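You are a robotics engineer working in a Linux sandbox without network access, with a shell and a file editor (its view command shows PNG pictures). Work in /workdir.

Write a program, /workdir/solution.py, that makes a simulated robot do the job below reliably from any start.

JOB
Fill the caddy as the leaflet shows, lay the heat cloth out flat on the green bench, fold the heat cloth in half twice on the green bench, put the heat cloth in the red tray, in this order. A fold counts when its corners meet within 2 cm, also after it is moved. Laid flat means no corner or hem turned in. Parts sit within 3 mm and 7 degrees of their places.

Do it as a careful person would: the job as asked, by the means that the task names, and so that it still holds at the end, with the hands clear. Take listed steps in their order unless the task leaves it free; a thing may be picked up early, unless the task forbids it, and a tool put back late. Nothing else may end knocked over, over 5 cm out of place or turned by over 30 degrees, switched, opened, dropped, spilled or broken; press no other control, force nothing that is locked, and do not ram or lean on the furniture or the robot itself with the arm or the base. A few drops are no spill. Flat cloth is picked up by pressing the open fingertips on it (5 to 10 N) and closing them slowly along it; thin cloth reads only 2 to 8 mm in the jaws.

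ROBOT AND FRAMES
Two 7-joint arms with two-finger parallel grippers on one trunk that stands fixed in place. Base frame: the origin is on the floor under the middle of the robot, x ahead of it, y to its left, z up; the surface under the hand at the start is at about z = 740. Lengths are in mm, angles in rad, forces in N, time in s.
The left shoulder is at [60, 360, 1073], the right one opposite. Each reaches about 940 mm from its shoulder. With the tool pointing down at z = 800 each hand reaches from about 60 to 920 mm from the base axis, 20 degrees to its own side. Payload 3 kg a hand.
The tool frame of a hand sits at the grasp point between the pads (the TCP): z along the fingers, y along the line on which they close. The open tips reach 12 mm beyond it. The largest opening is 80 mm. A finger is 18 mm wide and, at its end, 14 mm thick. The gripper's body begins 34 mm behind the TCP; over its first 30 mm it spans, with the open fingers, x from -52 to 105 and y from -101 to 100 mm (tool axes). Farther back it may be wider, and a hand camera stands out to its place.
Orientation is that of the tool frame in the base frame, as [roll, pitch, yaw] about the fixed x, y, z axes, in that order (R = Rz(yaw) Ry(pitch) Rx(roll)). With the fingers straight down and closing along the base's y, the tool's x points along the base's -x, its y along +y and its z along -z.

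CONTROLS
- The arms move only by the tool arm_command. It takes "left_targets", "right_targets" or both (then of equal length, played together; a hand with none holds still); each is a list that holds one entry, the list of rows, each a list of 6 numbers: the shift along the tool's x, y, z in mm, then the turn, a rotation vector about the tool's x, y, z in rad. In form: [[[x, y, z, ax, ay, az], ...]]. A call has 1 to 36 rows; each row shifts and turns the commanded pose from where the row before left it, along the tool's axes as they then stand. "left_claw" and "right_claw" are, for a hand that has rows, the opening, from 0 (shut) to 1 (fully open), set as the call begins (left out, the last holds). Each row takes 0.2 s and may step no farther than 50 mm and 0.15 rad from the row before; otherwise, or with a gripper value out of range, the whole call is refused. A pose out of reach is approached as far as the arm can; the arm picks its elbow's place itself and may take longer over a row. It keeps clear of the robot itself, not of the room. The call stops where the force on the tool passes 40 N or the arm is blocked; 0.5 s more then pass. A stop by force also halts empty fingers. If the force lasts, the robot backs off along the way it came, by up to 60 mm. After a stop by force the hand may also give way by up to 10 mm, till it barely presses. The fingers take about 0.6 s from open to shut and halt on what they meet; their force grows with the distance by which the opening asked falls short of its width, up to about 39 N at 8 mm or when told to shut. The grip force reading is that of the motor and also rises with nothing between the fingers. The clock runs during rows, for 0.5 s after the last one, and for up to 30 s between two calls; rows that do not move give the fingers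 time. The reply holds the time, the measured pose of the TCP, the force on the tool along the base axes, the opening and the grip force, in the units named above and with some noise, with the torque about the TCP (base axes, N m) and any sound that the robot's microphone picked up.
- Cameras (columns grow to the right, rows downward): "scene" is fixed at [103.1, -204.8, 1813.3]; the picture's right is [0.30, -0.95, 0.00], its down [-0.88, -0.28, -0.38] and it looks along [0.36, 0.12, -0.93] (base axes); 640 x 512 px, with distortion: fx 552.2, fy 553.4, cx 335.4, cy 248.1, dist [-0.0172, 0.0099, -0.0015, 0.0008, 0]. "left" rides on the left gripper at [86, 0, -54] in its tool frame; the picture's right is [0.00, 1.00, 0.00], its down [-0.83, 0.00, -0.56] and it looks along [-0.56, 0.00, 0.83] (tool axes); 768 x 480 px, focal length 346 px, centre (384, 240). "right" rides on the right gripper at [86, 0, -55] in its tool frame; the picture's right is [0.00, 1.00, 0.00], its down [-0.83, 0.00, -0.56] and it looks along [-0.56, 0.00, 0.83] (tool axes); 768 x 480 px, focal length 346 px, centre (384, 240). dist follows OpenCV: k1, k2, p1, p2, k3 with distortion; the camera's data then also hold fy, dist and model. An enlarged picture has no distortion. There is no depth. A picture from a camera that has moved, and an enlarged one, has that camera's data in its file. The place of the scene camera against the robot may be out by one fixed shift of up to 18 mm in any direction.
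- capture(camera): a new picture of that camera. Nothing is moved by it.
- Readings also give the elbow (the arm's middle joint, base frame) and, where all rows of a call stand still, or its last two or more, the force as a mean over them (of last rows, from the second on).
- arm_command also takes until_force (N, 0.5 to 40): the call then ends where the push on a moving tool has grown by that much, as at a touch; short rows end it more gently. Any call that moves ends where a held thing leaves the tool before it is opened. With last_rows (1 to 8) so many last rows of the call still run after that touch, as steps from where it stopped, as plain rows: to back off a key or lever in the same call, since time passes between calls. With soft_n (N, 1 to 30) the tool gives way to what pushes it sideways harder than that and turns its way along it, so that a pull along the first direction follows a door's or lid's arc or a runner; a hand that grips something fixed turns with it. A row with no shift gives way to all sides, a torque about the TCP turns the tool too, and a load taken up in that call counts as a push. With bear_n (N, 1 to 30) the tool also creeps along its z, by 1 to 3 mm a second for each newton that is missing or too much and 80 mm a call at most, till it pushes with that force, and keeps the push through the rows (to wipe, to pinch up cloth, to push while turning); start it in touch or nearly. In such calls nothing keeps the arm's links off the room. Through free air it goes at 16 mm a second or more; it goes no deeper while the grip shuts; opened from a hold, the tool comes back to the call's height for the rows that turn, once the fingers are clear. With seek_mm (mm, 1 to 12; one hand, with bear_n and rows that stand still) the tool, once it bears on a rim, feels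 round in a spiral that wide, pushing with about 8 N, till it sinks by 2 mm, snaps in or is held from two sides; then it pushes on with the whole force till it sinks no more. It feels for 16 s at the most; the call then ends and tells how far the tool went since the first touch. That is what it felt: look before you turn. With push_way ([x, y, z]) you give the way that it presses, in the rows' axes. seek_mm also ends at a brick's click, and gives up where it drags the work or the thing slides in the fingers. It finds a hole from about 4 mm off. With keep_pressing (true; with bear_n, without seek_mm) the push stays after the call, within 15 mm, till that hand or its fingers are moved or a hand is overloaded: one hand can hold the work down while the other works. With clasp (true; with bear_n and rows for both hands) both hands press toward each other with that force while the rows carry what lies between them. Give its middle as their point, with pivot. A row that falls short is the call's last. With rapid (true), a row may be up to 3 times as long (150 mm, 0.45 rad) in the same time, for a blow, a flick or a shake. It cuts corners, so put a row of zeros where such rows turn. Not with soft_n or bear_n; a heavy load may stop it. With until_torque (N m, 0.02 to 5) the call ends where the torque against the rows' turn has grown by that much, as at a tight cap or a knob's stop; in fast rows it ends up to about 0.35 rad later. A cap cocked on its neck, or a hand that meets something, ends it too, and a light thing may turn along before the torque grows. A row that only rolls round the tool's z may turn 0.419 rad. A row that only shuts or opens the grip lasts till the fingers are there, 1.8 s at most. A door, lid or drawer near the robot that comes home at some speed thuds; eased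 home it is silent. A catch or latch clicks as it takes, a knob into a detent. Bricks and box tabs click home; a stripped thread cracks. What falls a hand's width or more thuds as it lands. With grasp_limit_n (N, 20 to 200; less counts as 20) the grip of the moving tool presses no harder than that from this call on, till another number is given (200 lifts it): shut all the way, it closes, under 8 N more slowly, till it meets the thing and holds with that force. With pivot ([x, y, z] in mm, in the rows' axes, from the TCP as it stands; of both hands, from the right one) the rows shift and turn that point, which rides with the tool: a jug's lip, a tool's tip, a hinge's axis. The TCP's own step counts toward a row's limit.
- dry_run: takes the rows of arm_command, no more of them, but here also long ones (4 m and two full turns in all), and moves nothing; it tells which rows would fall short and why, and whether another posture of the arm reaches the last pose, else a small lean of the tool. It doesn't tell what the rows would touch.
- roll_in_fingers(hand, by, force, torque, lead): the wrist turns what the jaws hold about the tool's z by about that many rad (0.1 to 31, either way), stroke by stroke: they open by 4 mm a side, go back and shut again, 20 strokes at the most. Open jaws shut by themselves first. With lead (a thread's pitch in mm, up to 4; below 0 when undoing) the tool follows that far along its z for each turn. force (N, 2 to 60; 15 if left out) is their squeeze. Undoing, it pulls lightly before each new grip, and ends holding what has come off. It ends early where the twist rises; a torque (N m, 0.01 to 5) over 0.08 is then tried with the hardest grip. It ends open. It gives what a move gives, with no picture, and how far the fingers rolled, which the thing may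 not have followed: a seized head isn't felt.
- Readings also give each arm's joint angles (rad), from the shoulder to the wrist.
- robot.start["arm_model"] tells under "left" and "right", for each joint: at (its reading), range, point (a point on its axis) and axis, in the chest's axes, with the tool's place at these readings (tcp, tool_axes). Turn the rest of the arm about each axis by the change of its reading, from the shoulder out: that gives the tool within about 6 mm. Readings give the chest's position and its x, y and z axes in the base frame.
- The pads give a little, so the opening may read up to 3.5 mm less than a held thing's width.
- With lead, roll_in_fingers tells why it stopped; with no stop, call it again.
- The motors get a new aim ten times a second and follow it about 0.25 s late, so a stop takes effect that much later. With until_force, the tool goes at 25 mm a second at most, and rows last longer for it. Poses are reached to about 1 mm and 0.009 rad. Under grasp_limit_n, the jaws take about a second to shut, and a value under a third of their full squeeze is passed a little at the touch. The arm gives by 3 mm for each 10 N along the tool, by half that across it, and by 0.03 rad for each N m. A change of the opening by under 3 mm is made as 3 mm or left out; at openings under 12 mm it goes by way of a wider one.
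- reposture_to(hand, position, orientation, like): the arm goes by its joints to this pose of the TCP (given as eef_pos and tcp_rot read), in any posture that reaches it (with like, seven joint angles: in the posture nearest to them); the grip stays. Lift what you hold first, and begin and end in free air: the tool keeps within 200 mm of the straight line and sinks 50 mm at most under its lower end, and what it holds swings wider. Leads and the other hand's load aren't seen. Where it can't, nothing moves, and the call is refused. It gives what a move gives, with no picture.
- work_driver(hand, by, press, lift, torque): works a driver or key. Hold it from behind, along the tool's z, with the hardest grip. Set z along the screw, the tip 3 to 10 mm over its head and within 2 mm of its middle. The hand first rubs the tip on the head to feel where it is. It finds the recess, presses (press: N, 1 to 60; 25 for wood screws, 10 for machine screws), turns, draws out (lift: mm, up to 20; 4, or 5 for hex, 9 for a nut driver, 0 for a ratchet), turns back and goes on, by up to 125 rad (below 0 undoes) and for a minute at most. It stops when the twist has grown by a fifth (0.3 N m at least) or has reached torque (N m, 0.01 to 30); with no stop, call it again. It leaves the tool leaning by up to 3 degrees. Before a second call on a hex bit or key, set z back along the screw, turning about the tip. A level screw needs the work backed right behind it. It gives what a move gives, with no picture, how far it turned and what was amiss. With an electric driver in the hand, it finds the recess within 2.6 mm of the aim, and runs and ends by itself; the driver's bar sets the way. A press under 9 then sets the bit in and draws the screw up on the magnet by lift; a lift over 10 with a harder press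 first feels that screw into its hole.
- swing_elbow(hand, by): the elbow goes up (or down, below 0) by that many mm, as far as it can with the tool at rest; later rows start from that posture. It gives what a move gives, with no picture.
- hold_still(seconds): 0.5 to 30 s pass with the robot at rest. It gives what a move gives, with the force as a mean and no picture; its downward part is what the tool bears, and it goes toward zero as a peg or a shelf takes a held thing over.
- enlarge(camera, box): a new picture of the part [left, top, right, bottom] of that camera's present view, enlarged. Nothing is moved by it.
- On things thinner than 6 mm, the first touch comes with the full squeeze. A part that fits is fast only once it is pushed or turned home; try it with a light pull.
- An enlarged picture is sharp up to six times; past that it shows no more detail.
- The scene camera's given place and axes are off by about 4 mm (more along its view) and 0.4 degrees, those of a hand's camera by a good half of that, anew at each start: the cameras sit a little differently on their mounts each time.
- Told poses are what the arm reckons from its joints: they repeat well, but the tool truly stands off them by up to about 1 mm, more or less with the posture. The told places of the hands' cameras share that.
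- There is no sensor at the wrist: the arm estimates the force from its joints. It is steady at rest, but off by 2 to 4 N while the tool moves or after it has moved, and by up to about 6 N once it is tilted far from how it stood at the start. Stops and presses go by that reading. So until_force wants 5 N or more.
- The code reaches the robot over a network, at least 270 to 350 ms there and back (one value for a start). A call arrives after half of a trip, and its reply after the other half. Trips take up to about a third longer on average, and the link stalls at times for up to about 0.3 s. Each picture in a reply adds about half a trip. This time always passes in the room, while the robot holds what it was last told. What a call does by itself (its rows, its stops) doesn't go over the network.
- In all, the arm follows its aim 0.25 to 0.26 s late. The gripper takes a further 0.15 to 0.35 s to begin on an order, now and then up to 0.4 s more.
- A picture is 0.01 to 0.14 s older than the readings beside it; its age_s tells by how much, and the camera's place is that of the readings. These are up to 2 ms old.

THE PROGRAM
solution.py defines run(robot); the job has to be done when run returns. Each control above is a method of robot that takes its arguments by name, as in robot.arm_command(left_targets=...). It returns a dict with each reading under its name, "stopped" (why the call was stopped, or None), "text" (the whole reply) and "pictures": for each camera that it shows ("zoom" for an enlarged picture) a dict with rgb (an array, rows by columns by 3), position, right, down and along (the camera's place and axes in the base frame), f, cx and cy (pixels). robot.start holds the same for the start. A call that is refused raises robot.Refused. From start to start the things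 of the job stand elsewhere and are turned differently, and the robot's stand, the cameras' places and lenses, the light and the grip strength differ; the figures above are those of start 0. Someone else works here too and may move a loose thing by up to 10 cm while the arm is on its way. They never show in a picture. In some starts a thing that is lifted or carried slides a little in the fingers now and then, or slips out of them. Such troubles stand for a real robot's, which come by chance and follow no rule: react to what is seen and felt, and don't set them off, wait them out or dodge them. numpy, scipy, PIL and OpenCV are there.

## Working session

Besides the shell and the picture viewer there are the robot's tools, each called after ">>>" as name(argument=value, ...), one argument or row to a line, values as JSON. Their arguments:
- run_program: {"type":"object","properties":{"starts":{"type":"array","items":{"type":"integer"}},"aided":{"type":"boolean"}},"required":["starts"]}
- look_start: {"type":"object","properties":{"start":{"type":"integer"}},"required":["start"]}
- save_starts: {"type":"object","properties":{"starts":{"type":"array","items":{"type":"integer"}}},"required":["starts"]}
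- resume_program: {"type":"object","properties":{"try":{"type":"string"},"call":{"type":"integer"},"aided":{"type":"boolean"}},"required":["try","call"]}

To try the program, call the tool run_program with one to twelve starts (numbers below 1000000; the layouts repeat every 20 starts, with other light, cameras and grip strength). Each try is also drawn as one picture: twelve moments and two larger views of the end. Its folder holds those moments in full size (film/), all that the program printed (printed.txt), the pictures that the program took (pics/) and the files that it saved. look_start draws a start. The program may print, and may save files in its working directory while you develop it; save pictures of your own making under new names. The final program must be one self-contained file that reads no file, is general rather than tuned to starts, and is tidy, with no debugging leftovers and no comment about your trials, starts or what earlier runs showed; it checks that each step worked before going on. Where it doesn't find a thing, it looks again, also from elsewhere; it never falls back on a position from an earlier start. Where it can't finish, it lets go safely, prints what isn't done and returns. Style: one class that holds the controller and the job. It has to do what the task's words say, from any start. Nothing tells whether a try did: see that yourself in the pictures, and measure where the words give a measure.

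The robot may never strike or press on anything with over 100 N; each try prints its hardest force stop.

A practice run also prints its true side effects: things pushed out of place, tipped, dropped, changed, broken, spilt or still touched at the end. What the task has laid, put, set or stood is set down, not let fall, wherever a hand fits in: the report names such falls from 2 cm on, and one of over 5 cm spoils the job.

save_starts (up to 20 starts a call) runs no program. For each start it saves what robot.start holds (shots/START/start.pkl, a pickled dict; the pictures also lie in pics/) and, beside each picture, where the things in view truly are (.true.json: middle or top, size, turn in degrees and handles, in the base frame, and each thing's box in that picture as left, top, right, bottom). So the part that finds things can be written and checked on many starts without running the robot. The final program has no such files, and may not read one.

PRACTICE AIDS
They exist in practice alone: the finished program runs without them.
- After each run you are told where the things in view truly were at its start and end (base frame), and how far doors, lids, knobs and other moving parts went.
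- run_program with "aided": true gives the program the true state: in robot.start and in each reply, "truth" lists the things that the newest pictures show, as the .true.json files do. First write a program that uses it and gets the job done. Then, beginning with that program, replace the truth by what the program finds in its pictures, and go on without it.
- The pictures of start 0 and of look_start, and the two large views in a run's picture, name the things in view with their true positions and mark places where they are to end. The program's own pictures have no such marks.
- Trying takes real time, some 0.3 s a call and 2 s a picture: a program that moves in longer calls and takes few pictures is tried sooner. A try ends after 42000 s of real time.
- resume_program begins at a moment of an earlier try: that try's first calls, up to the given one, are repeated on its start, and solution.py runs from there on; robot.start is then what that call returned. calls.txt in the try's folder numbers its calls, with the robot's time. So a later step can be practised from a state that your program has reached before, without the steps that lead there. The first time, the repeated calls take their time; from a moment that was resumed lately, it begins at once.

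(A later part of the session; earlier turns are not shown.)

>>> run_program(
  starts=[360,363,367,350,353,355,370,373,359,342,349,352],
  aided=true,
)

```text
start 360: the program ran to its end; ended at 1137 s after 500 calls; force stops 0; side effects: none; picture: runs/158_start360/film.png
truly, at the start (base frame, mm): wooden caddy middle [434.0, 250.0, 757.0], turned 25.0 degrees; green stringer tube middle [587.0, 342.0, 797.0], turned -82.0 degrees; red stringer tube middle [608.0, 216.0, 797.0], turned -75.0 degrees; blue stringer tube middle [428.0, 53.0, 797.0], turned -102.0 degrees; black stringer tube middle [591.0, 126.0, 797.0], turned -124.0 degrees; short candle middle [283.0, 350.0, 779.0], turned -97.0 degrees; short candle middle [257.0, 141.0, 779.0], turned -62.0 degrees; candle block middle [532.0, 37.0, 765.0], turned -132.0 degrees; glue bottle middle [347.0, -111.0, 784.0], turned 85.0 degrees; heat cloth middle [491.0, -115.0, 759.0], its own corners [[451.0, -11.0, 741.0], [424.0, -156.0, 753.0], [492.0, -268.0, 753.0], [606.0, -71.0, 741.0]], 37% lying open; green bench top [570.0, -107.0, 740.0], turned 90.0 degrees; kit tray top [440.0, -485.0, 744.0], turned -90.0 degrees; leaflet middle [771.0, 85.0, 873.0], turned -80.0 degrees; red tray middle [440.0, -485.0, 755.0], turned -90.0 degrees
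truly, at the end (base frame, mm): wooden caddy middle [435.0, 247.0, 757.0], turned 25.0 degrees; green stringer tube middle [480.0, 299.0, 805.0], turned -82.0 degrees; red stringer tube middle [365.0, 246.0, 805.0], turned -75.0 degrees; blue stringer tube middle [441.0, 282.0, 805.0], turned -104.0 degrees; black stringer tube middle [404.0, 264.0, 805.0], turned -125.0 degrees; short candle middle [429.0, 214.0, 787.0], turned -116.0 degrees; short candle middle [392.0, 196.0, 787.0], turned -65.0 degrees; candle block middle [464.0, 230.0, 773.0], turned -64.0 degrees; glue bottle middle [500.0, 247.0, 792.0], turned 84.0 degrees; heat cloth middle [624.0, -277.0, 756.0], its own corners [[537.0, -233.0, 741.0], [583.0, -336.0, 753.0], [559.0, -321.0, 744.0], [546.0, -265.0, 741.0]], 16% lying open; green bench top [570.0, -107.0, 740.0], turned 90.0 degrees; kit tray top [441.0, -488.0, 744.0], turned -90.0 degrees; red tray middle [441.0, -488.0, 755.0], turned -90.0 degrees

start 363: the program ran to its end; ended at 1323 s after 539 calls; force stops 0; side effects: none; picture: runs/158_start363/film.png
truly, at the start (base frame, mm): wooden caddy middle [455.0, 296.0, 757.0], turned -107.0 degrees; green stringer tube middle [437.0, 440.0, 797.0], turned -109.0 degrees; red stringer tube middle [579.0, 364.0, 797.0], turned -104.0 degrees; blue stringer tube middle [564.0, 216.0, 797.0], turned -107.0 degrees; black stringer tube middle [669.0, 171.0, 797.0], turned -62.0 degrees; short candle middle [345.0, 414.0, 779.0], turned -54.0 degrees; short candle middle [426.0, 501.0, 779.0], turned -60.0 degrees; candle block middle [261.0, 315.0, 765.0], turned -32.0 degrees; glue bottle middle [310.0, 159.0, 784.0], turned 168.0 degrees; heat cloth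 middle [496.0, 13.0, 762.0], its own corners [[455.0, 98.0, 749.0], [431.0, -33.0, 743.0], [518.0, -133.0, 741.0], [519.0, 81.0, 741.0]], 29% lying open; green bench top [570.0, 43.0, 740.0], turned 90.0 degrees; kit tray top [440.0, -335.0, 744.0], turned -90.0 degrees; leaflet middle [713.0, 423.0, 873.0], turned -91.0 degrees; red tray middle [440.0, -335.0, 755.0], turned -90.0 degrees
truly, at the end (base frame, mm): wooden caddy middle [456.0, 295.0, 757.0], turned -111.0 degrees; green stringer tube middle [460.0, 226.0, 805.0], turned -114.0 degrees; red stringer tube middle [506.0, 344.0, 805.0], turned -110.0 degrees; blue stringer tube middle [475.0, 265.0, 805.0], turned -113.0 degrees; black stringer tube middle [490.0, 304.0, 805.0], turned -68.0 degrees; short candle middle [451.0, 361.0, 787.0], turned 22.0 degrees; short candle middle [436.0, 324.0, 787.0], turned -90.0 degrees; candle block middle [424.0, 288.0, 773.0], turned -111.0 degrees; glue bottle middle [409.0, 250.0, 792.0], turned 152.0 degrees; heat cloth middle [538.0, -96.0, 750.0], its own corners [[588.0, -70.0, 741.0], [638.0, -231.0, 745.0], [444.0, -58.0, 761.0], [426.0, 13.0, 741.0]], 36% lying open; green bench top [570.0, 43.0, 740.0], turned 90.0 degrees; kit tray top [441.0, -338.0, 744.0], turned -90.0 degrees; red tray middle [441.0, -338.0, 755.0], turned -90.0 degrees; leaflet middle [713.0, 423.0, 873.0], turned -91.0 degrees

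start 367: the program ran to its end; ended at 1152 s after 534 calls; force stops 0; side effects: none; picture: runs/158_start367/film.png
truly, at the start (base frame, mm): wooden caddy middle [425.0, 160.0, 757.0], turned -64.0 degrees; green stringer tube middle [485.0, 374.0, 797.0], turned -62.0 degrees; red stringer tube middle [593.0, 285.0, 797.0], turned -114.0 degrees; blue stringer tube middle [574.0, 229.0, 797.0], turned -60.0 degrees; black stringer tube middle [553.0, 113.0, 797.0], turned -92.0 degrees; short candle middle [424.0, 359.0, 779.0], turned -79.0 degrees; short candle middle [279.0, 314.0, 779.0], turned -125.0 degrees; candle block middle [618.0, 75.0, 765.0], turned 82.0 degrees; glue bottle middle [507.0, 304.0, 784.0], turned 15.0 degrees; heat cloth middle [498.0, -114.0, 763.0], its own corners [[503.0, -33.0, 741.0], [423.0, -134.0, 741.0], [492.0, -257.0, 741.0], [569.0, -38.0, 741.0]], 26% lying open; green bench top [570.0, -57.0, 740.0], turned 90.0 degrees; kit tray top [440.0, -435.0, 744.0], turned -90.0 degrees; leaflet middle [774.0, 292.0, 873.0], turned -85.0 degrees; red tray middle [440.0, -435.0, 755.0], turned -90.0 degrees
truly, at the end (base frame, mm): wooden caddy middle [424.0, 162.0, 757.0], turned -65.0 degrees; green stringer tube middle [478.0, 116.0, 805.0], turned -62.0 degrees; red stringer tube middle [423.0, 230.0, 805.0], turned -114.0 degrees; blue stringer tube middle [459.0, 155.0, 805.0], turned -60.0 degrees; black stringer tube middle [441.0, 193.0, 805.0], turned -92.0 degrees; short candle middle [391.0, 167.0, 787.0], turned -78.0 degrees; short candle middle [374.0, 204.0, 787.0], turned 147.0 degrees; candle block middle [407.0, 133.0, 773.0], turned 115.0 degrees; glue bottle middle [425.0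, 95.0, 792.0], turned 15.0 degrees; heat cloth middle [558.0, -170.0, 753.0], its own corners [[519.0, -211.0, 766.0], [467.0, -68.0, 750.0], [520.0, -124.0, 760.0], [675.0, -247.0, 741.0]], 37% lying open; green bench top [570.0, -57.0, 740.0], turned 90.0 degrees; kit tray top [440.0, -437.0, 744.0], turned -90.0 degrees; red tray middle [440.0, -437.0, 755.0], turned -90.0 degrees; leaflet middle [774.0, 292.0, 873.0], turned -85.0 degrees

start 350: the program ran to its end; ended at 1347 s after 577 calls; force stops 1, the hardest at 63 N; side effects: none; picture: runs/158_start350/film.png
truly, at the start (base frame, mm): wooden caddy middle [469.0, 394.0, 757.0], turned 88.0 degrees; green stringer tube middle [564.0, 405.0, 797.0], turned -91.0 degrees; red stringer tube middle [566.0, 348.0, 797.0], turned -87.0 degrees; blue stringer tube middle [515.0, 185.0, 797.0], turned -56.0 degrees; black stringer tube middle [507.0, 238.0, 797.0], turned -64.0 degrees; short candle middle [290.0, 386.0, 779.0], turned -112.0 degrees; short candle middle [366.0, 433.0, 779.0], turned -116.0 degrees; candle block middle [412.0, 204.0, 765.0], turned -146.0 degrees; glue bottle middle [269.0, 276.0, 784.0], turned 101.0 degrees; heat cloth middle [508.0, -64.0, 759.0], its own corners [[496.0, -2.0, 741.0], [446.0, -122.0, 747.0], [509.0, -206.0, 741.0], [565.0, 8.0, 741.0]], 30% lying open; green bench top [570.0, -7.0, 740.0], turned 90.0 degrees; kit tray top [440.0, -385.0, 744.0], turned -90.0 degrees; leaflet middle [708.0, 362.0, 873.0], turned -87.0 degrees; red tray middle [440.0, -385.0, 755.0], turned -90.0 degrees
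truly, at the end (base frame, mm): wooden caddy middle [468.0, 391.0, 757.0], turned 86.0 degrees; green stringer tube middle [444.0, 456.0, 805.0], turned -91.0 degrees; red stringer tube middle [435.0, 329.0, 805.0], turned -90.0 degrees; blue stringer tube middle [442.0, 414.0, 805.0], turned -55.0 degrees; black stringer tube middle [438.0, 372.0, 805.0], turned -69.0 degrees; short candle middle [491.0, 329.0, 787.0], turned -107.0 degrees; short candle middle [494.0, 369.0, 787.0], turned -115.0 degrees; candle block middle [497.0, 407.0, 773.0], turned 176.0 degrees; glue bottle middle [500.0, 449.0, 792.0], turned 147.0 degrees; heat cloth middle [456.0, -398.0, 749.0], its own corners [[548.0, -341.0, 759.0], [552.0, -342.0, 745.0], [551.0, -347.0, 749.0], [543.0, -336.0, 758.0]], 26% lying open; green bench top [570.0, -7.0, 740.0], turned 90.0 degrees; kit tray top [441.0, -384.0, 744.0], turned -90.0 degrees; red tray middle [441.0, -384.0, 755.0], turned -90.0 degrees; leaflet middle [708.0, 362.0, 873.0], turned -87.0 degrees

start 353: the program ran to its end; ended at 1181 s after 528 calls; force stops 1, the hardest at 59 N; side effects: none; picture: runs/158_start353/film.png
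truly, at the start (base frame, mm): wooden caddy middle [434.0, 157.0, 757.0], turned -64.0 degrees; green stringer tube middle [513.0, 323.0, 797.0], turned -61.0 degrees; red stringer tube middle [577.0, 330.0, 797.0], turned -77.0 degrees; blue stringer tube middle [555.0, 254.0, 797.0], turned -76.0 degrees; black stringer tube middle [595.0, 169.0, 797.0], turned -117.0 degrees; short candle middle [292.0, 378.0, 779.0], turned -63.0 degrees; short candle middle [433.0, 374.0, 779.0], turned -110.0 degrees; candle block middle [311.0, 76.0, 765.0], turned -175.0 degrees; glue bottle middle [300.0, 159.0, 784.0], turned -57.0 degrees; heat cloth middle [472.0, -73.0, 758.0], its own corners [[408.0, 42.0, 742.0], [391.0, -91.0, 744.0], [483.0, -220.0, 741.0], [561.0, 18.0, 741.0]], 36% lying open; green bench top [570.0, -57.0, 740.0], turned 90.0 degrees; kit tray top [440.0, -435.0, 744.0], turned -90.0 degrees; leaflet middle [757.0, 215.0, 873.0], turned -94.0 degrees; red tray middle [440.0, -435.0, 755.0], turned -90.0 degrees
truly, at the end (base frame, mm): wooden caddy middle [432.0, 160.0, 757.0], turned -65.0 degrees; green stringer tube middle [484.0, 115.0, 805.0], turned -62.0 degrees; red stringer tube middle [430.0, 230.0, 805.0], turned -78.0 degrees; blue stringer tube middle [465.0, 153.0, 805.0], turned -76.0 degrees; black stringer tube middle [448.0, 191.0, 805.0], turned -119.0 degrees; short candle middle [381.0, 203.0, 787.0], turned -161.0 degrees; short candle middle [399.0, 166.0, 787.0], turned -110.0 degrees; candle block middle [415.0, 131.0, 773.0], turned 116.0 degrees; glue bottle middle [431.0, 94.0, 792.0], turned -57.0 degrees; heat cloth middle [552.0, -199.0, 755.0], its own corners [[556.0, -130.0, 756.0], [409.0, -174.0,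 746.0], [465.0, -122.0, 745.0], [673.0, -186.0, 765.0]], 29% lying open; green bench top [570.0, -57.0, 740.0], turned 90.0 degrees; kit tray top [440.0, -435.0, 744.0], turned -90.0 degrees; red tray middle [440.0, -435.0, 755.0], turned -90.0 degrees; leaflet middle [757.0, 215.0, 873.0], turned -94.0 degrees

start 355: the program ran to its end; ended at 1205 s after 508 calls; force stops 1, the hardest at 48 N; side effects: none; picture: runs/158_start355/film.png
truly, at the start (base frame, mm): wooden caddy middle [396.0, 235.0, 757.0], turned -165.0 degrees; green stringer tube middle [642.0, 458.0, 797.0], turned -66.0 degrees; red stringer tube middle [553.0, 395.0, 797.0], turned -90.0 degrees; blue stringer tube middle [550.0, 313.0, 797.0], turned -81.0 degrees; black stringer tube middle [554.0, 253.0, 797.0], turned -112.0 degrees; short candle middle [328.0, 518.0, 779.0], turned -118.0 degrees; short candle middle [266.0, 372.0, 779.0], turned -93.0 degrees; candle block middle [416.0, 361.0, 765.0], turned -73.0 degrees; glue bottle middle [415.0, 455.0, 784.0], turned -114.0 degrees; heat cloth middle [448.0, 10.0, 760.0], its own corners [[416.0, 89.0, 767.0], [362.0, -9.0, 745.0], [439.0, -131.0, 741.0], [575.0, 85.0, 741.0]], 34% lying open; green bench top [570.0, 43.0, 740.0], turned 90.0 degrees; kit tray top [440.0, -335.0, 744.0], turned -90.0 degrees; leaflet middle [773.0, 340.0, 873.0], turned -91.0 degrees; red tray middle [440.0, -335.0, 755.0], turned -90.0 degrees
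truly, at the end (base frame, mm): wooden caddy middle [398.0, 236.0, 757.0], turned -165.0 degrees; green stringer tube middle [344.0, 193.0, 805.0], turned -63.0 degrees; red stringer tube middle [466.0, 225.0, 805.0], turned -90.0 degrees; blue stringer tube middle [384.0, 204.0, 805.0], turned -81.0 degrees; black stringer tube middle [425.0, 215.0, 805.0], turned -110.0 degrees; short candle middle [448.0, 278.0, 787.0], turned -122.0 degrees; short candle middle [409.0, 269.0, 787.0], turned 5.0 degrees; candle block middle [372.0, 259.0, 773.0], turned -75.0 degrees; glue bottle middle [331.0, 248.0, 792.0], turned -111.0 degrees; heat cloth middle [588.0, -91.0, 746.0], its own corners [[420.0, -57.0, 741.0], [627.0, 52.0, 741.0], [457.0, -132.0, 741.0], [656.0, -226.0, 752.0]], 49% lying open; green bench top [570.0, 43.0, 740.0], turned 90.0 degrees; kit tray top [441.0, -338.0, 744.0], turned -90.0 degrees; red tray middle [441.0, -338.0, 755.0], turned -90.0 degrees; leaflet middle [773.0, 340.0, 873.0], turned -91.0 degrees

start 370: the program ran to its end; ended at 1222 s after 514 calls; force stops 1, the hardest at 46 N; side effects: none; picture: runs/158_start370/film.png
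truly, at the start (base frame, mm): wooden caddy middle [469.0, 394.0, 757.0], turned 88.0 degrees; green stringer tube middle [564.0, 405.0, 797.0], turned -91.0 degrees; red stringer tube middle [566.0, 348.0, 797.0], turned -87.0 degrees; blue stringer tube middle [515.0, 185.0, 797.0], turned -56.0 degrees; black stringer tube middle [507.0, 238.0, 797.0], turned -64.0 degrees; short candle middle [290.0, 386.0, 779.0], turned -112.0 degrees; short candle middle [366.0, 433.0, 779.0], turned -116.0 degrees; candle block middle [412.0, 204.0, 765.0], turned -146.0 degrees; glue bottle middle [269.0, 276.0, 784.0], turned 101.0 degrees; heat cloth middle [508.0, -64.0, 759.0], its own corners [[496.0, -2.0, 741.0], [446.0, -122.0, 747.0], [509.0, -206.0, 741.0], [565.0, 8.0, 741.0]], 30% lying open; green bench top [570.0, -7.0, 740.0], turned 90.0 degrees; kit tray top [440.0, -385.0, 744.0], turned -90.0 degrees; leaflet middle [708.0, 362.0, 873.0], turned -87.0 degrees; red tray middle [440.0, -385.0, 755.0], turned -90.0 degrees
truly, at the end (base frame, mm): wooden caddy middle [471.0, 386.0, 757.0], turned 85.0 degrees; green stringer tube middle [448.0, 451.0, 805.0], turned -95.0 degrees; red stringer tube middle [438.0, 326.0, 805.0], turned -86.0 degrees; blue stringer tube middle [444.0, 409.0, 805.0], turned 166.0 degrees; black stringer tube middle [441.0, 368.0, 805.0], turned -68.0 degrees; short candle middle [493.0, 324.0, 787.0], turned -117.0 degrees; short candle middle [496.0, 365.0, 787.0], turned -108.0 degrees; candle block middle [500.0, 402.0, 773.0], turned 175.0 degrees; glue bottle middle [504.0, 443.0, 792.0], turned 150.0 degrees; heat cloth middle [513.0, -127.0, 743.0], its own corners [[645.0, 49.0, 746.0], [675.0, -138.0, 751.0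], [366.0, -162.0, 743.0], [320.0, -33.0, 748.0]], 73% lying open; green bench top [570.0, -7.0, 740.0], turned 90.0 degrees; kit tray top [441.0, -387.0, 744.0], turned -90.0 degrees; red tray middle [441.0, -387.0, 755.0], turned -90.0 degrees; leaflet middle [708.0, 362.0, 873.0], turned -87.0 degrees

start 373: the program ran to its end; ended at 1177 s after 509 calls; force stops 1, the hardest at 55 N; side effects: none; picture: runs/158_start373/film.png
truly, at the start (base frame, mm): wooden caddy middle [434.0, 157.0, 757.0], turned -64.0 degrees; green stringer tube middle [513.0, 323.0, 797.0], turned -61.0 degrees; red stringer tube middle [577.0, 330.0, 797.0], turned -77.0 degrees; blue stringer tube middle [555.0, 254.0, 797.0], turned -76.0 degrees; black stringer tube middle [595.0, 169.0, 797.0], turned -117.0 degrees; short candle middle [292.0, 378.0, 779.0], turned -63.0 degrees; short candle middle [433.0, 374.0, 779.0], turned -110.0 degrees; candle block middle [311.0, 76.0, 765.0], turned -175.0 degrees; glue bottle middle [300.0, 159.0, 784.0], turned -57.0 degrees; heat cloth middle [472.0, -73.0, 758.0], its own corners [[408.0, 42.0, 742.0], [391.0, -91.0, 744.0], [483.0, -220.0, 741.0], [561.0, 18.0, 741.0]], 36% lying open; green bench top [570.0, -57.0, 740.0], turned 90.0 degrees; kit tray top [440.0, -435.0, 744.0], turned -90.0 degrees; leaflet middle [757.0, 215.0, 873.0], turned -94.0 degrees; red tray middle [440.0, -435.0, 755.0], turned -90.0 degrees
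truly, at the end (base frame, mm): wooden caddy middle [433.0, 161.0, 757.0], turned -65.0 degrees; green stringer tube middle [485.0, 115.0, 805.0], turned -61.0 degrees; red stringer tube middle [432.0, 229.0, 805.0], turned -77.0 degrees; blue stringer tube middle [468.0, 153.0, 805.0], turned -76.0 degrees; black stringer tube middle [449.0, 192.0, 805.0], turned -118.0 degrees; short candle middle [383.0, 203.0, 787.0], turned -161.0 degrees; short candle middle [401.0, 166.0, 787.0], turned -103.0 degrees; candle block middle [416.0, 132.0, 773.0], turned 115.0 degrees; glue bottle middle [433.0, 94.0, 792.0], turned -57.0 degrees; heat cloth middle [538.0, -151.0, 755.0], its own corners [[492.0, -113.0, 742.0], [690.0, -156.0, 746.0], [526.0, -196.0, 741.0], [423.0, -110.0, 741.0]], 32% lying open; green bench top [570.0, -57.0, 740.0], turned 90.0 degrees; kit tray top [441.0, -441.0, 744.0], turned -90.0 degrees; red tray middle [441.0, -441.0, 755.0], turned -90.0 degrees; leaflet middle [757.0, 215.0, 873.0], turned -94.0 degrees

start 359: the program ran to its end; ended at 1256 s after 531 calls; force stops 1, the hardest at 114 N; side effects: none; picture: runs/158_start359/film.png
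truly, at the start (base frame, mm): wooden caddy middle [578.0, 426.0, 757.0], turned 76.0 degrees; green stringer tube middle [776.0, 330.0, 797.0], turned -57.0 degrees; red stringer tube middle [631.0, 206.0, 797.0], turned -79.0 degrees; blue stringer tube middle [681.0, 282.0, 797.0], turned -117.0 degrees; black stringer tube middle [722.0, 161.0, 797.0], turned -107.0 degrees; short candle middle [415.0, 391.0, 779.0], turned -85.0 degrees; short candle middle [462.0, 390.0, 779.0], turned -52.0 degrees; candle block middle [571.0, 244.0, 765.0], turned -140.0 degrees; glue bottle middle [776.0, 179.0, 784.0], turned 174.0 degrees; heat cloth middle [570.0, -36.0, 760.0], its own corners [[539.0, 56.0, 749.0], [489.0, -58.0, 742.0], [560.0, -187.0, 741.0], [682.0, 15.0, 741.0]], 32% lying open; green bench top [720.0, -7.0, 740.0], turned 90.0 degrees; kit tray top [590.0, -385.0, 744.0], turned -90.0 degrees; red tray middle [590.0, -385.0, 755.0], turned -90.0 degrees
truly, at the end (base frame, mm): wooden caddy middle [577.0, 422.0, 757.0], turned 75.0 degrees; green stringer tube middle [565.0, 490.0, 805.0], turned -57.0 degrees; red stringer tube middle [534.0, 368.0, 805.0], turned -78.0 degrees; blue stringer tube middle [555.0, 450.0, 805.0], turned -117.0 degrees; black stringer tube middle [545.0, 409.0, 805.0], turned -108.0 degrees; short candle middle [588.0, 357.0, 787.0], turned -84.0 degrees; short candle middle [598.0, 397.0, 787.0], turned 88.0 degrees; candle block middle [609.0, 433.0, 773.0], turned -105.0 degrees; glue bottle middle [618.0, 472.0, 792.0], turned -18.0 degrees; heat cloth middle [587.0, -384.0, 748.0], its own corners [[658.0, -295.0, 746.0], [668.0, -308.0, 760.0], [668.0, -308.0, 752.0], [666.0, -303.0, 754.0]], 26% lying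 open; green bench top [720.0, -7.0, 740.0], turned 90.0 degrees; kit tray top [590.0, -384.0, 744.0], turned -90.0 degrees; red tray middle [590.0, -384.0, 755.0], turned -90.0 degrees

start 342: the program ran to its end; ended at 899 s after 395 calls; force stops 0; side effects: none; picture: runs/158_start342/film.png
truly, at the start (base frame, mm): wooden caddy middle [596.0, 367.0, 757.0], turned 86.0 degrees; green stringer tube middle [702.0, 461.0, 797.0], turned -86.0 degrees; red stringer tube middle [698.0, 403.0, 797.0], turned -86.0 degrees; blue stringer tube middle [702.0, 346.0, 797.0], turned -56.0 degrees; black stringer tube middle [728.0, 124.0, 797.0], turned -104.0 degrees; short candle middle [531.0, 549.0, 779.0], turned -94.0 degrees; short candle middle [591.0, 499.0, 779.0], turned -55.0 degrees; candle block middle [506.0, 127.0, 765.0], turned -53.0 degrees; glue bottle middle [572.0, 576.0, 784.0], turned -99.0 degrees; heat cloth middle [589.0, 22.0, 760.0], its own corners [[553.0, 127.0, 747.0], [508.0, 3.0, 746.0], [546.0, -110.0, 741.0], [729.0, 63.0, 741.0]], 34% lying open; green bench top [720.0, 43.0, 740.0], turned 90.0 degrees; kit tray top [590.0, -335.0, 744.0], turned -90.0 degrees; red tray middle [590.0, -335.0, 755.0], turned -90.0 degrees
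truly, at the end (base frame, mm): wooden caddy middle [595.0, 364.0, 757.0], turned 85.0 degrees; green stringer tube middle [572.0, 429.0, 805.0], turned -86.0 degrees; red stringer tube middle [562.0, 304.0, 805.0], turned -85.0 degrees; blue stringer tube middle [568.0, 387.0, 805.0], turned -56.0 degrees; black stringer tube middle [565.0, 346.0, 805.0], turned -103.0 degrees; short candle middle [618.0, 303.0, 787.0], turned -93.0 degrees; short candle middle [621.0, 343.0, 787.0], turned -143.0 degrees; candle block middle [625.0, 381.0, 773.0], turned -95.0 degrees; glue bottle middle [627.0, 423.0, 792.0], turned -99.0 degrees; heat cloth middle [586.0, -334.0, 748.0], its own corners [[663.0, -250.0, 749.0], [661.0, -252.0, 745.0], [654.0, -251.0, 746.0], [662.0, -249.0, 748.0]], 25% lying open; green bench top [720.0, 43.0, 740.0], turned 90.0 degrees; kit tray top [590.0, -334.0, 744.0], turned -90.0 degrees; red tray middle [590.0, -334.0, 755.0], turned -90.0 degrees

start 349: the program ran to its end; ended at 941 s after 410 calls; force stops 1, the hardest at 51 N; side effects: none; picture: runs/158_start349/film.png
truly, at the start (base frame, mm): wooden caddy middle [580.0, 441.0, 757.0], turned 126.0 degrees; green stringer tube middle [741.0, 432.0, 797.0], turned -65.0 degrees; red stringer tube middle [730.0, 391.0, 797.0], turned -91.0 degrees; blue stringer tube middle [643.0, 191.0, 797.0], turned -107.0 degrees; black stringer tube middle [755.0, 119.0, 797.0], turned -72.0 degrees; short candle middle [448.0, 495.0, 779.0], turned -93.0 degrees; short candle middle [440.0, 378.0, 779.0], turned -80.0 degrees; candle block middle [577.0, 227.0, 765.0], turned -7.0 degrees; glue bottle middle [508.0, 84.0, 784.0], turned -35.0 degrees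; heat cloth middle [610.0, 59.0, 759.0], its own corners [[569.0, 108.0, 741.0], [542.0, 26.0, 744.0], [646.0, -66.0, 741.0], [699.0, 174.0, 741.0]], 32% lying open; green bench top [720.0, 43.0, 740.0], turned 90.0 degrees; kit tray top [590.0, -335.0, 744.0], turned -90.0 degrees; red tray middle [590.0, -335.0, 755.0], turned -90.0 degrees; leaflet middle [911.0, 369.0, 873.0], turned -88.0 degrees
truly, at the end (base frame, mm): wooden caddy middle [582.0, 442.0, 757.0], turned 124.0 degrees; green stringer tube middle [523.0, 478.0, 805.0], turned -64.0 degrees; red stringer tube middle [594.0, 374.0, 805.0], turned -92.0 degrees; blue stringer tube middle [546.0, 444.0, 805.0], turned -108.0 degrees; black stringer tube middle [570.0, 409.0, 805.0], turned -72.0 degrees; short candle middle [615.0, 442.0, 787.0], turned -140.0 degrees; short candle middle [638.0, 408.0, 787.0], turned -79.0 degrees; candle block middle [594.0, 473.0, 773.0], turned 35.0 degrees; glue bottle middle [571.0, 507.0, 792.0], turned 0.0 degrees; heat cloth middle [587.0, -342.0, 749.0], its own corners [[665.0, -261.0, 758.0], [658.0, -256.0, 746.0], [655.0, -253.0, 747.0], [665.0, -260.0, 756.0]], 25% lying open; green bench top [720.0, 43.0, 740.0], turned 90.0 degrees; kit tray top [590.0, -341.0, 744.0], turned -90.0 degrees; red tray middle [590.0, -341.0, 755.0], turned -90.0 degrees

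start 352: the program ran to its end; ended at 1221 s after 551 calls; force stops 1, the hardest at 58 N; side effects: none; picture: runs/158_start352/film.png
truly, at the start (base frame, mm): wooden caddy middle [472.0, 296.0, 757.0], turned -10.0 degrees; green stringer tube middle [581.0, 469.0, 797.0], turned -111.0 degrees; red stringer tube middle [610.0, 372.0, 797.0], turned -72.0 degrees; blue stringer tube middle [611.0, 309.0, 797.0], turned -105.0 degrees; black stringer tube middle [620.0, 246.0, 797.0], turned -100.0 degrees; short candle middle [458.0, 559.0, 779.0], turned -105.0 degrees; short candle middle [402.0, 422.0, 779.0], turned -64.0 degrees; candle block middle [449.0, 185.0, 765.0], turned 178.0 degrees; glue bottle middle [509.0, 158.0, 784.0], turned -104.0 degrees; heat cloth middle [556.0, -5.0, 760.0], its own corners [[575.0, 80.0, 741.0], [473.0, -22.0, 741.0], [504.0, -140.0, 741.0], [664.0, 49.0, 769.0]], 31% lying open; green bench top [620.0, 43.0, 740.0], turned 90.0 degrees; kit tray top [490.0, -335.0, 744.0], turned -90.0 degrees; red tray middle [490.0, -335.0, 755.0], turned -90.0 degrees; leaflet middle [751.0, 258.0, 873.0], turned -91.0 degrees
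truly, at the end (base frame, mm): wooden caddy middle [469.0, 294.0, 757.0], turned -11.0 degrees; green stringer tube middle [535.0, 310.0, 805.0], turned -113.0 degrees; red stringer tube middle [412.0, 333.0, 805.0], turned -74.0 degrees; blue stringer tube middle [494.0, 317.0, 805.0], turned -104.0 degrees; black stringer tube middle [453.0, 325.0, 805.0], turned -101.0 degrees; short candle middle [404.0, 278.0, 787.0], turned -100.0 degrees; short candle middle [444.0, 270.0, 787.0], turned -89.0 degrees; candle block middle [481.0, 263.0, 773.0], turned 169.0 degrees; glue bottle middle [522.0, 255.0, 792.0], turned -104.0 degrees; heat cloth middle [534.0, -135.0, 750.0], its own corners [[376.0, -64.0, 749.0], [602.0, 28.0, 741.0], [454.0, -190.0, 743.0], [493.0, -229.0, 780.0]], 38% lying open; green bench top [620.0, 43.0, 740.0], turned 90.0 degrees; kit tray top [493.0, -336.0, 744.0], turned -90.0 degrees; red tray middle [493.0, -336.0, 755.0], turned -90.0 degrees; leaflet middle [751.0, 258.0, 873.0], turned -91.0 degrees
```

```bash
cd /workdir && dev/S2.sh 158
```

```text
342 C280 |359: .3 hch hcc H+10 !slip Q+10 Q+9 DONE856 !stop
349 C283 |362: .3 hcc hcc r H+7 !slip Q+14 r Q+15 !stop Q+17 DONE936
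350 C288 |364: .3 hch !slip .9 .9 hcc hcc hcc hcc r r r H+12 !slip Q+16 r Q+17 Q+17 DONE1317
352 C307 |382: .3 hch !slip hcc H+29 hcc |733: hhc .2 hhh !stop .2 hhh !58N hhc UNF dev time limit
353 C285 |362: .4 hcc !stop .4 hhc !59N .3 !stop hch .2 hhc .2 hch hcc !stop !stop !stop !stop hcc UNF dev time limit
355 C304 |385: .4 hcc r H+13 !slip Q+27 hc |810: hcc .3 hch !48N .3 hhc UNF dev time limit
359 C283 |362: .3 hch hcc !114N hcc hcc r r r r H+11 !slip Q+23 r Q+23 Q+22 DONE1250
360 !slip !slip C411 |488: .4 hch hcc H+8 !slip Q+22 r Q+21 hc |979: hch !stop UNF dev time limit
363 C349 |428: .3 hch hcc hcc r hcc r r r H+13 !slip Q-54 hh |1281: UNF dev time limit
367 C269 |346: hhc .2 hhc !slip hhc !slip !stop hhh !slip .3 hhh .4 hhh .3 hcc UNF dev time limit
370 !slip C440 |519: .3 hch hcc H+7 !slip !slip !slip Q+29 hc |1006: .3 hcc !46N hcc !slip UNF dev time limit
373 C287 |365: .4 hcc H+10 !slip !slip !stop .2 hc |718: hcc !55N .4 hhh !slip .6 .6 hcc !stop .4 hhh !slip UNF dev time limit
```

```bash
cd /workdir; ls; wc -l src/*.py src/final/*.py
```

```text
__pycache__
bak
build.sh
data
dev
pics
runs
shots
solution.py
src
start0
v
   504 src/10_vision.py
   166 src/20_hand.py
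   249 src/30_cloth_vision.py
   402 src/35_cloth_plans.py
   185 src/40_control.py
   328 src/50_caddy.py
   317 src/60_cloth.py
   235 src/70_fold.py
    19 src/final/run.py
  2405 total
```

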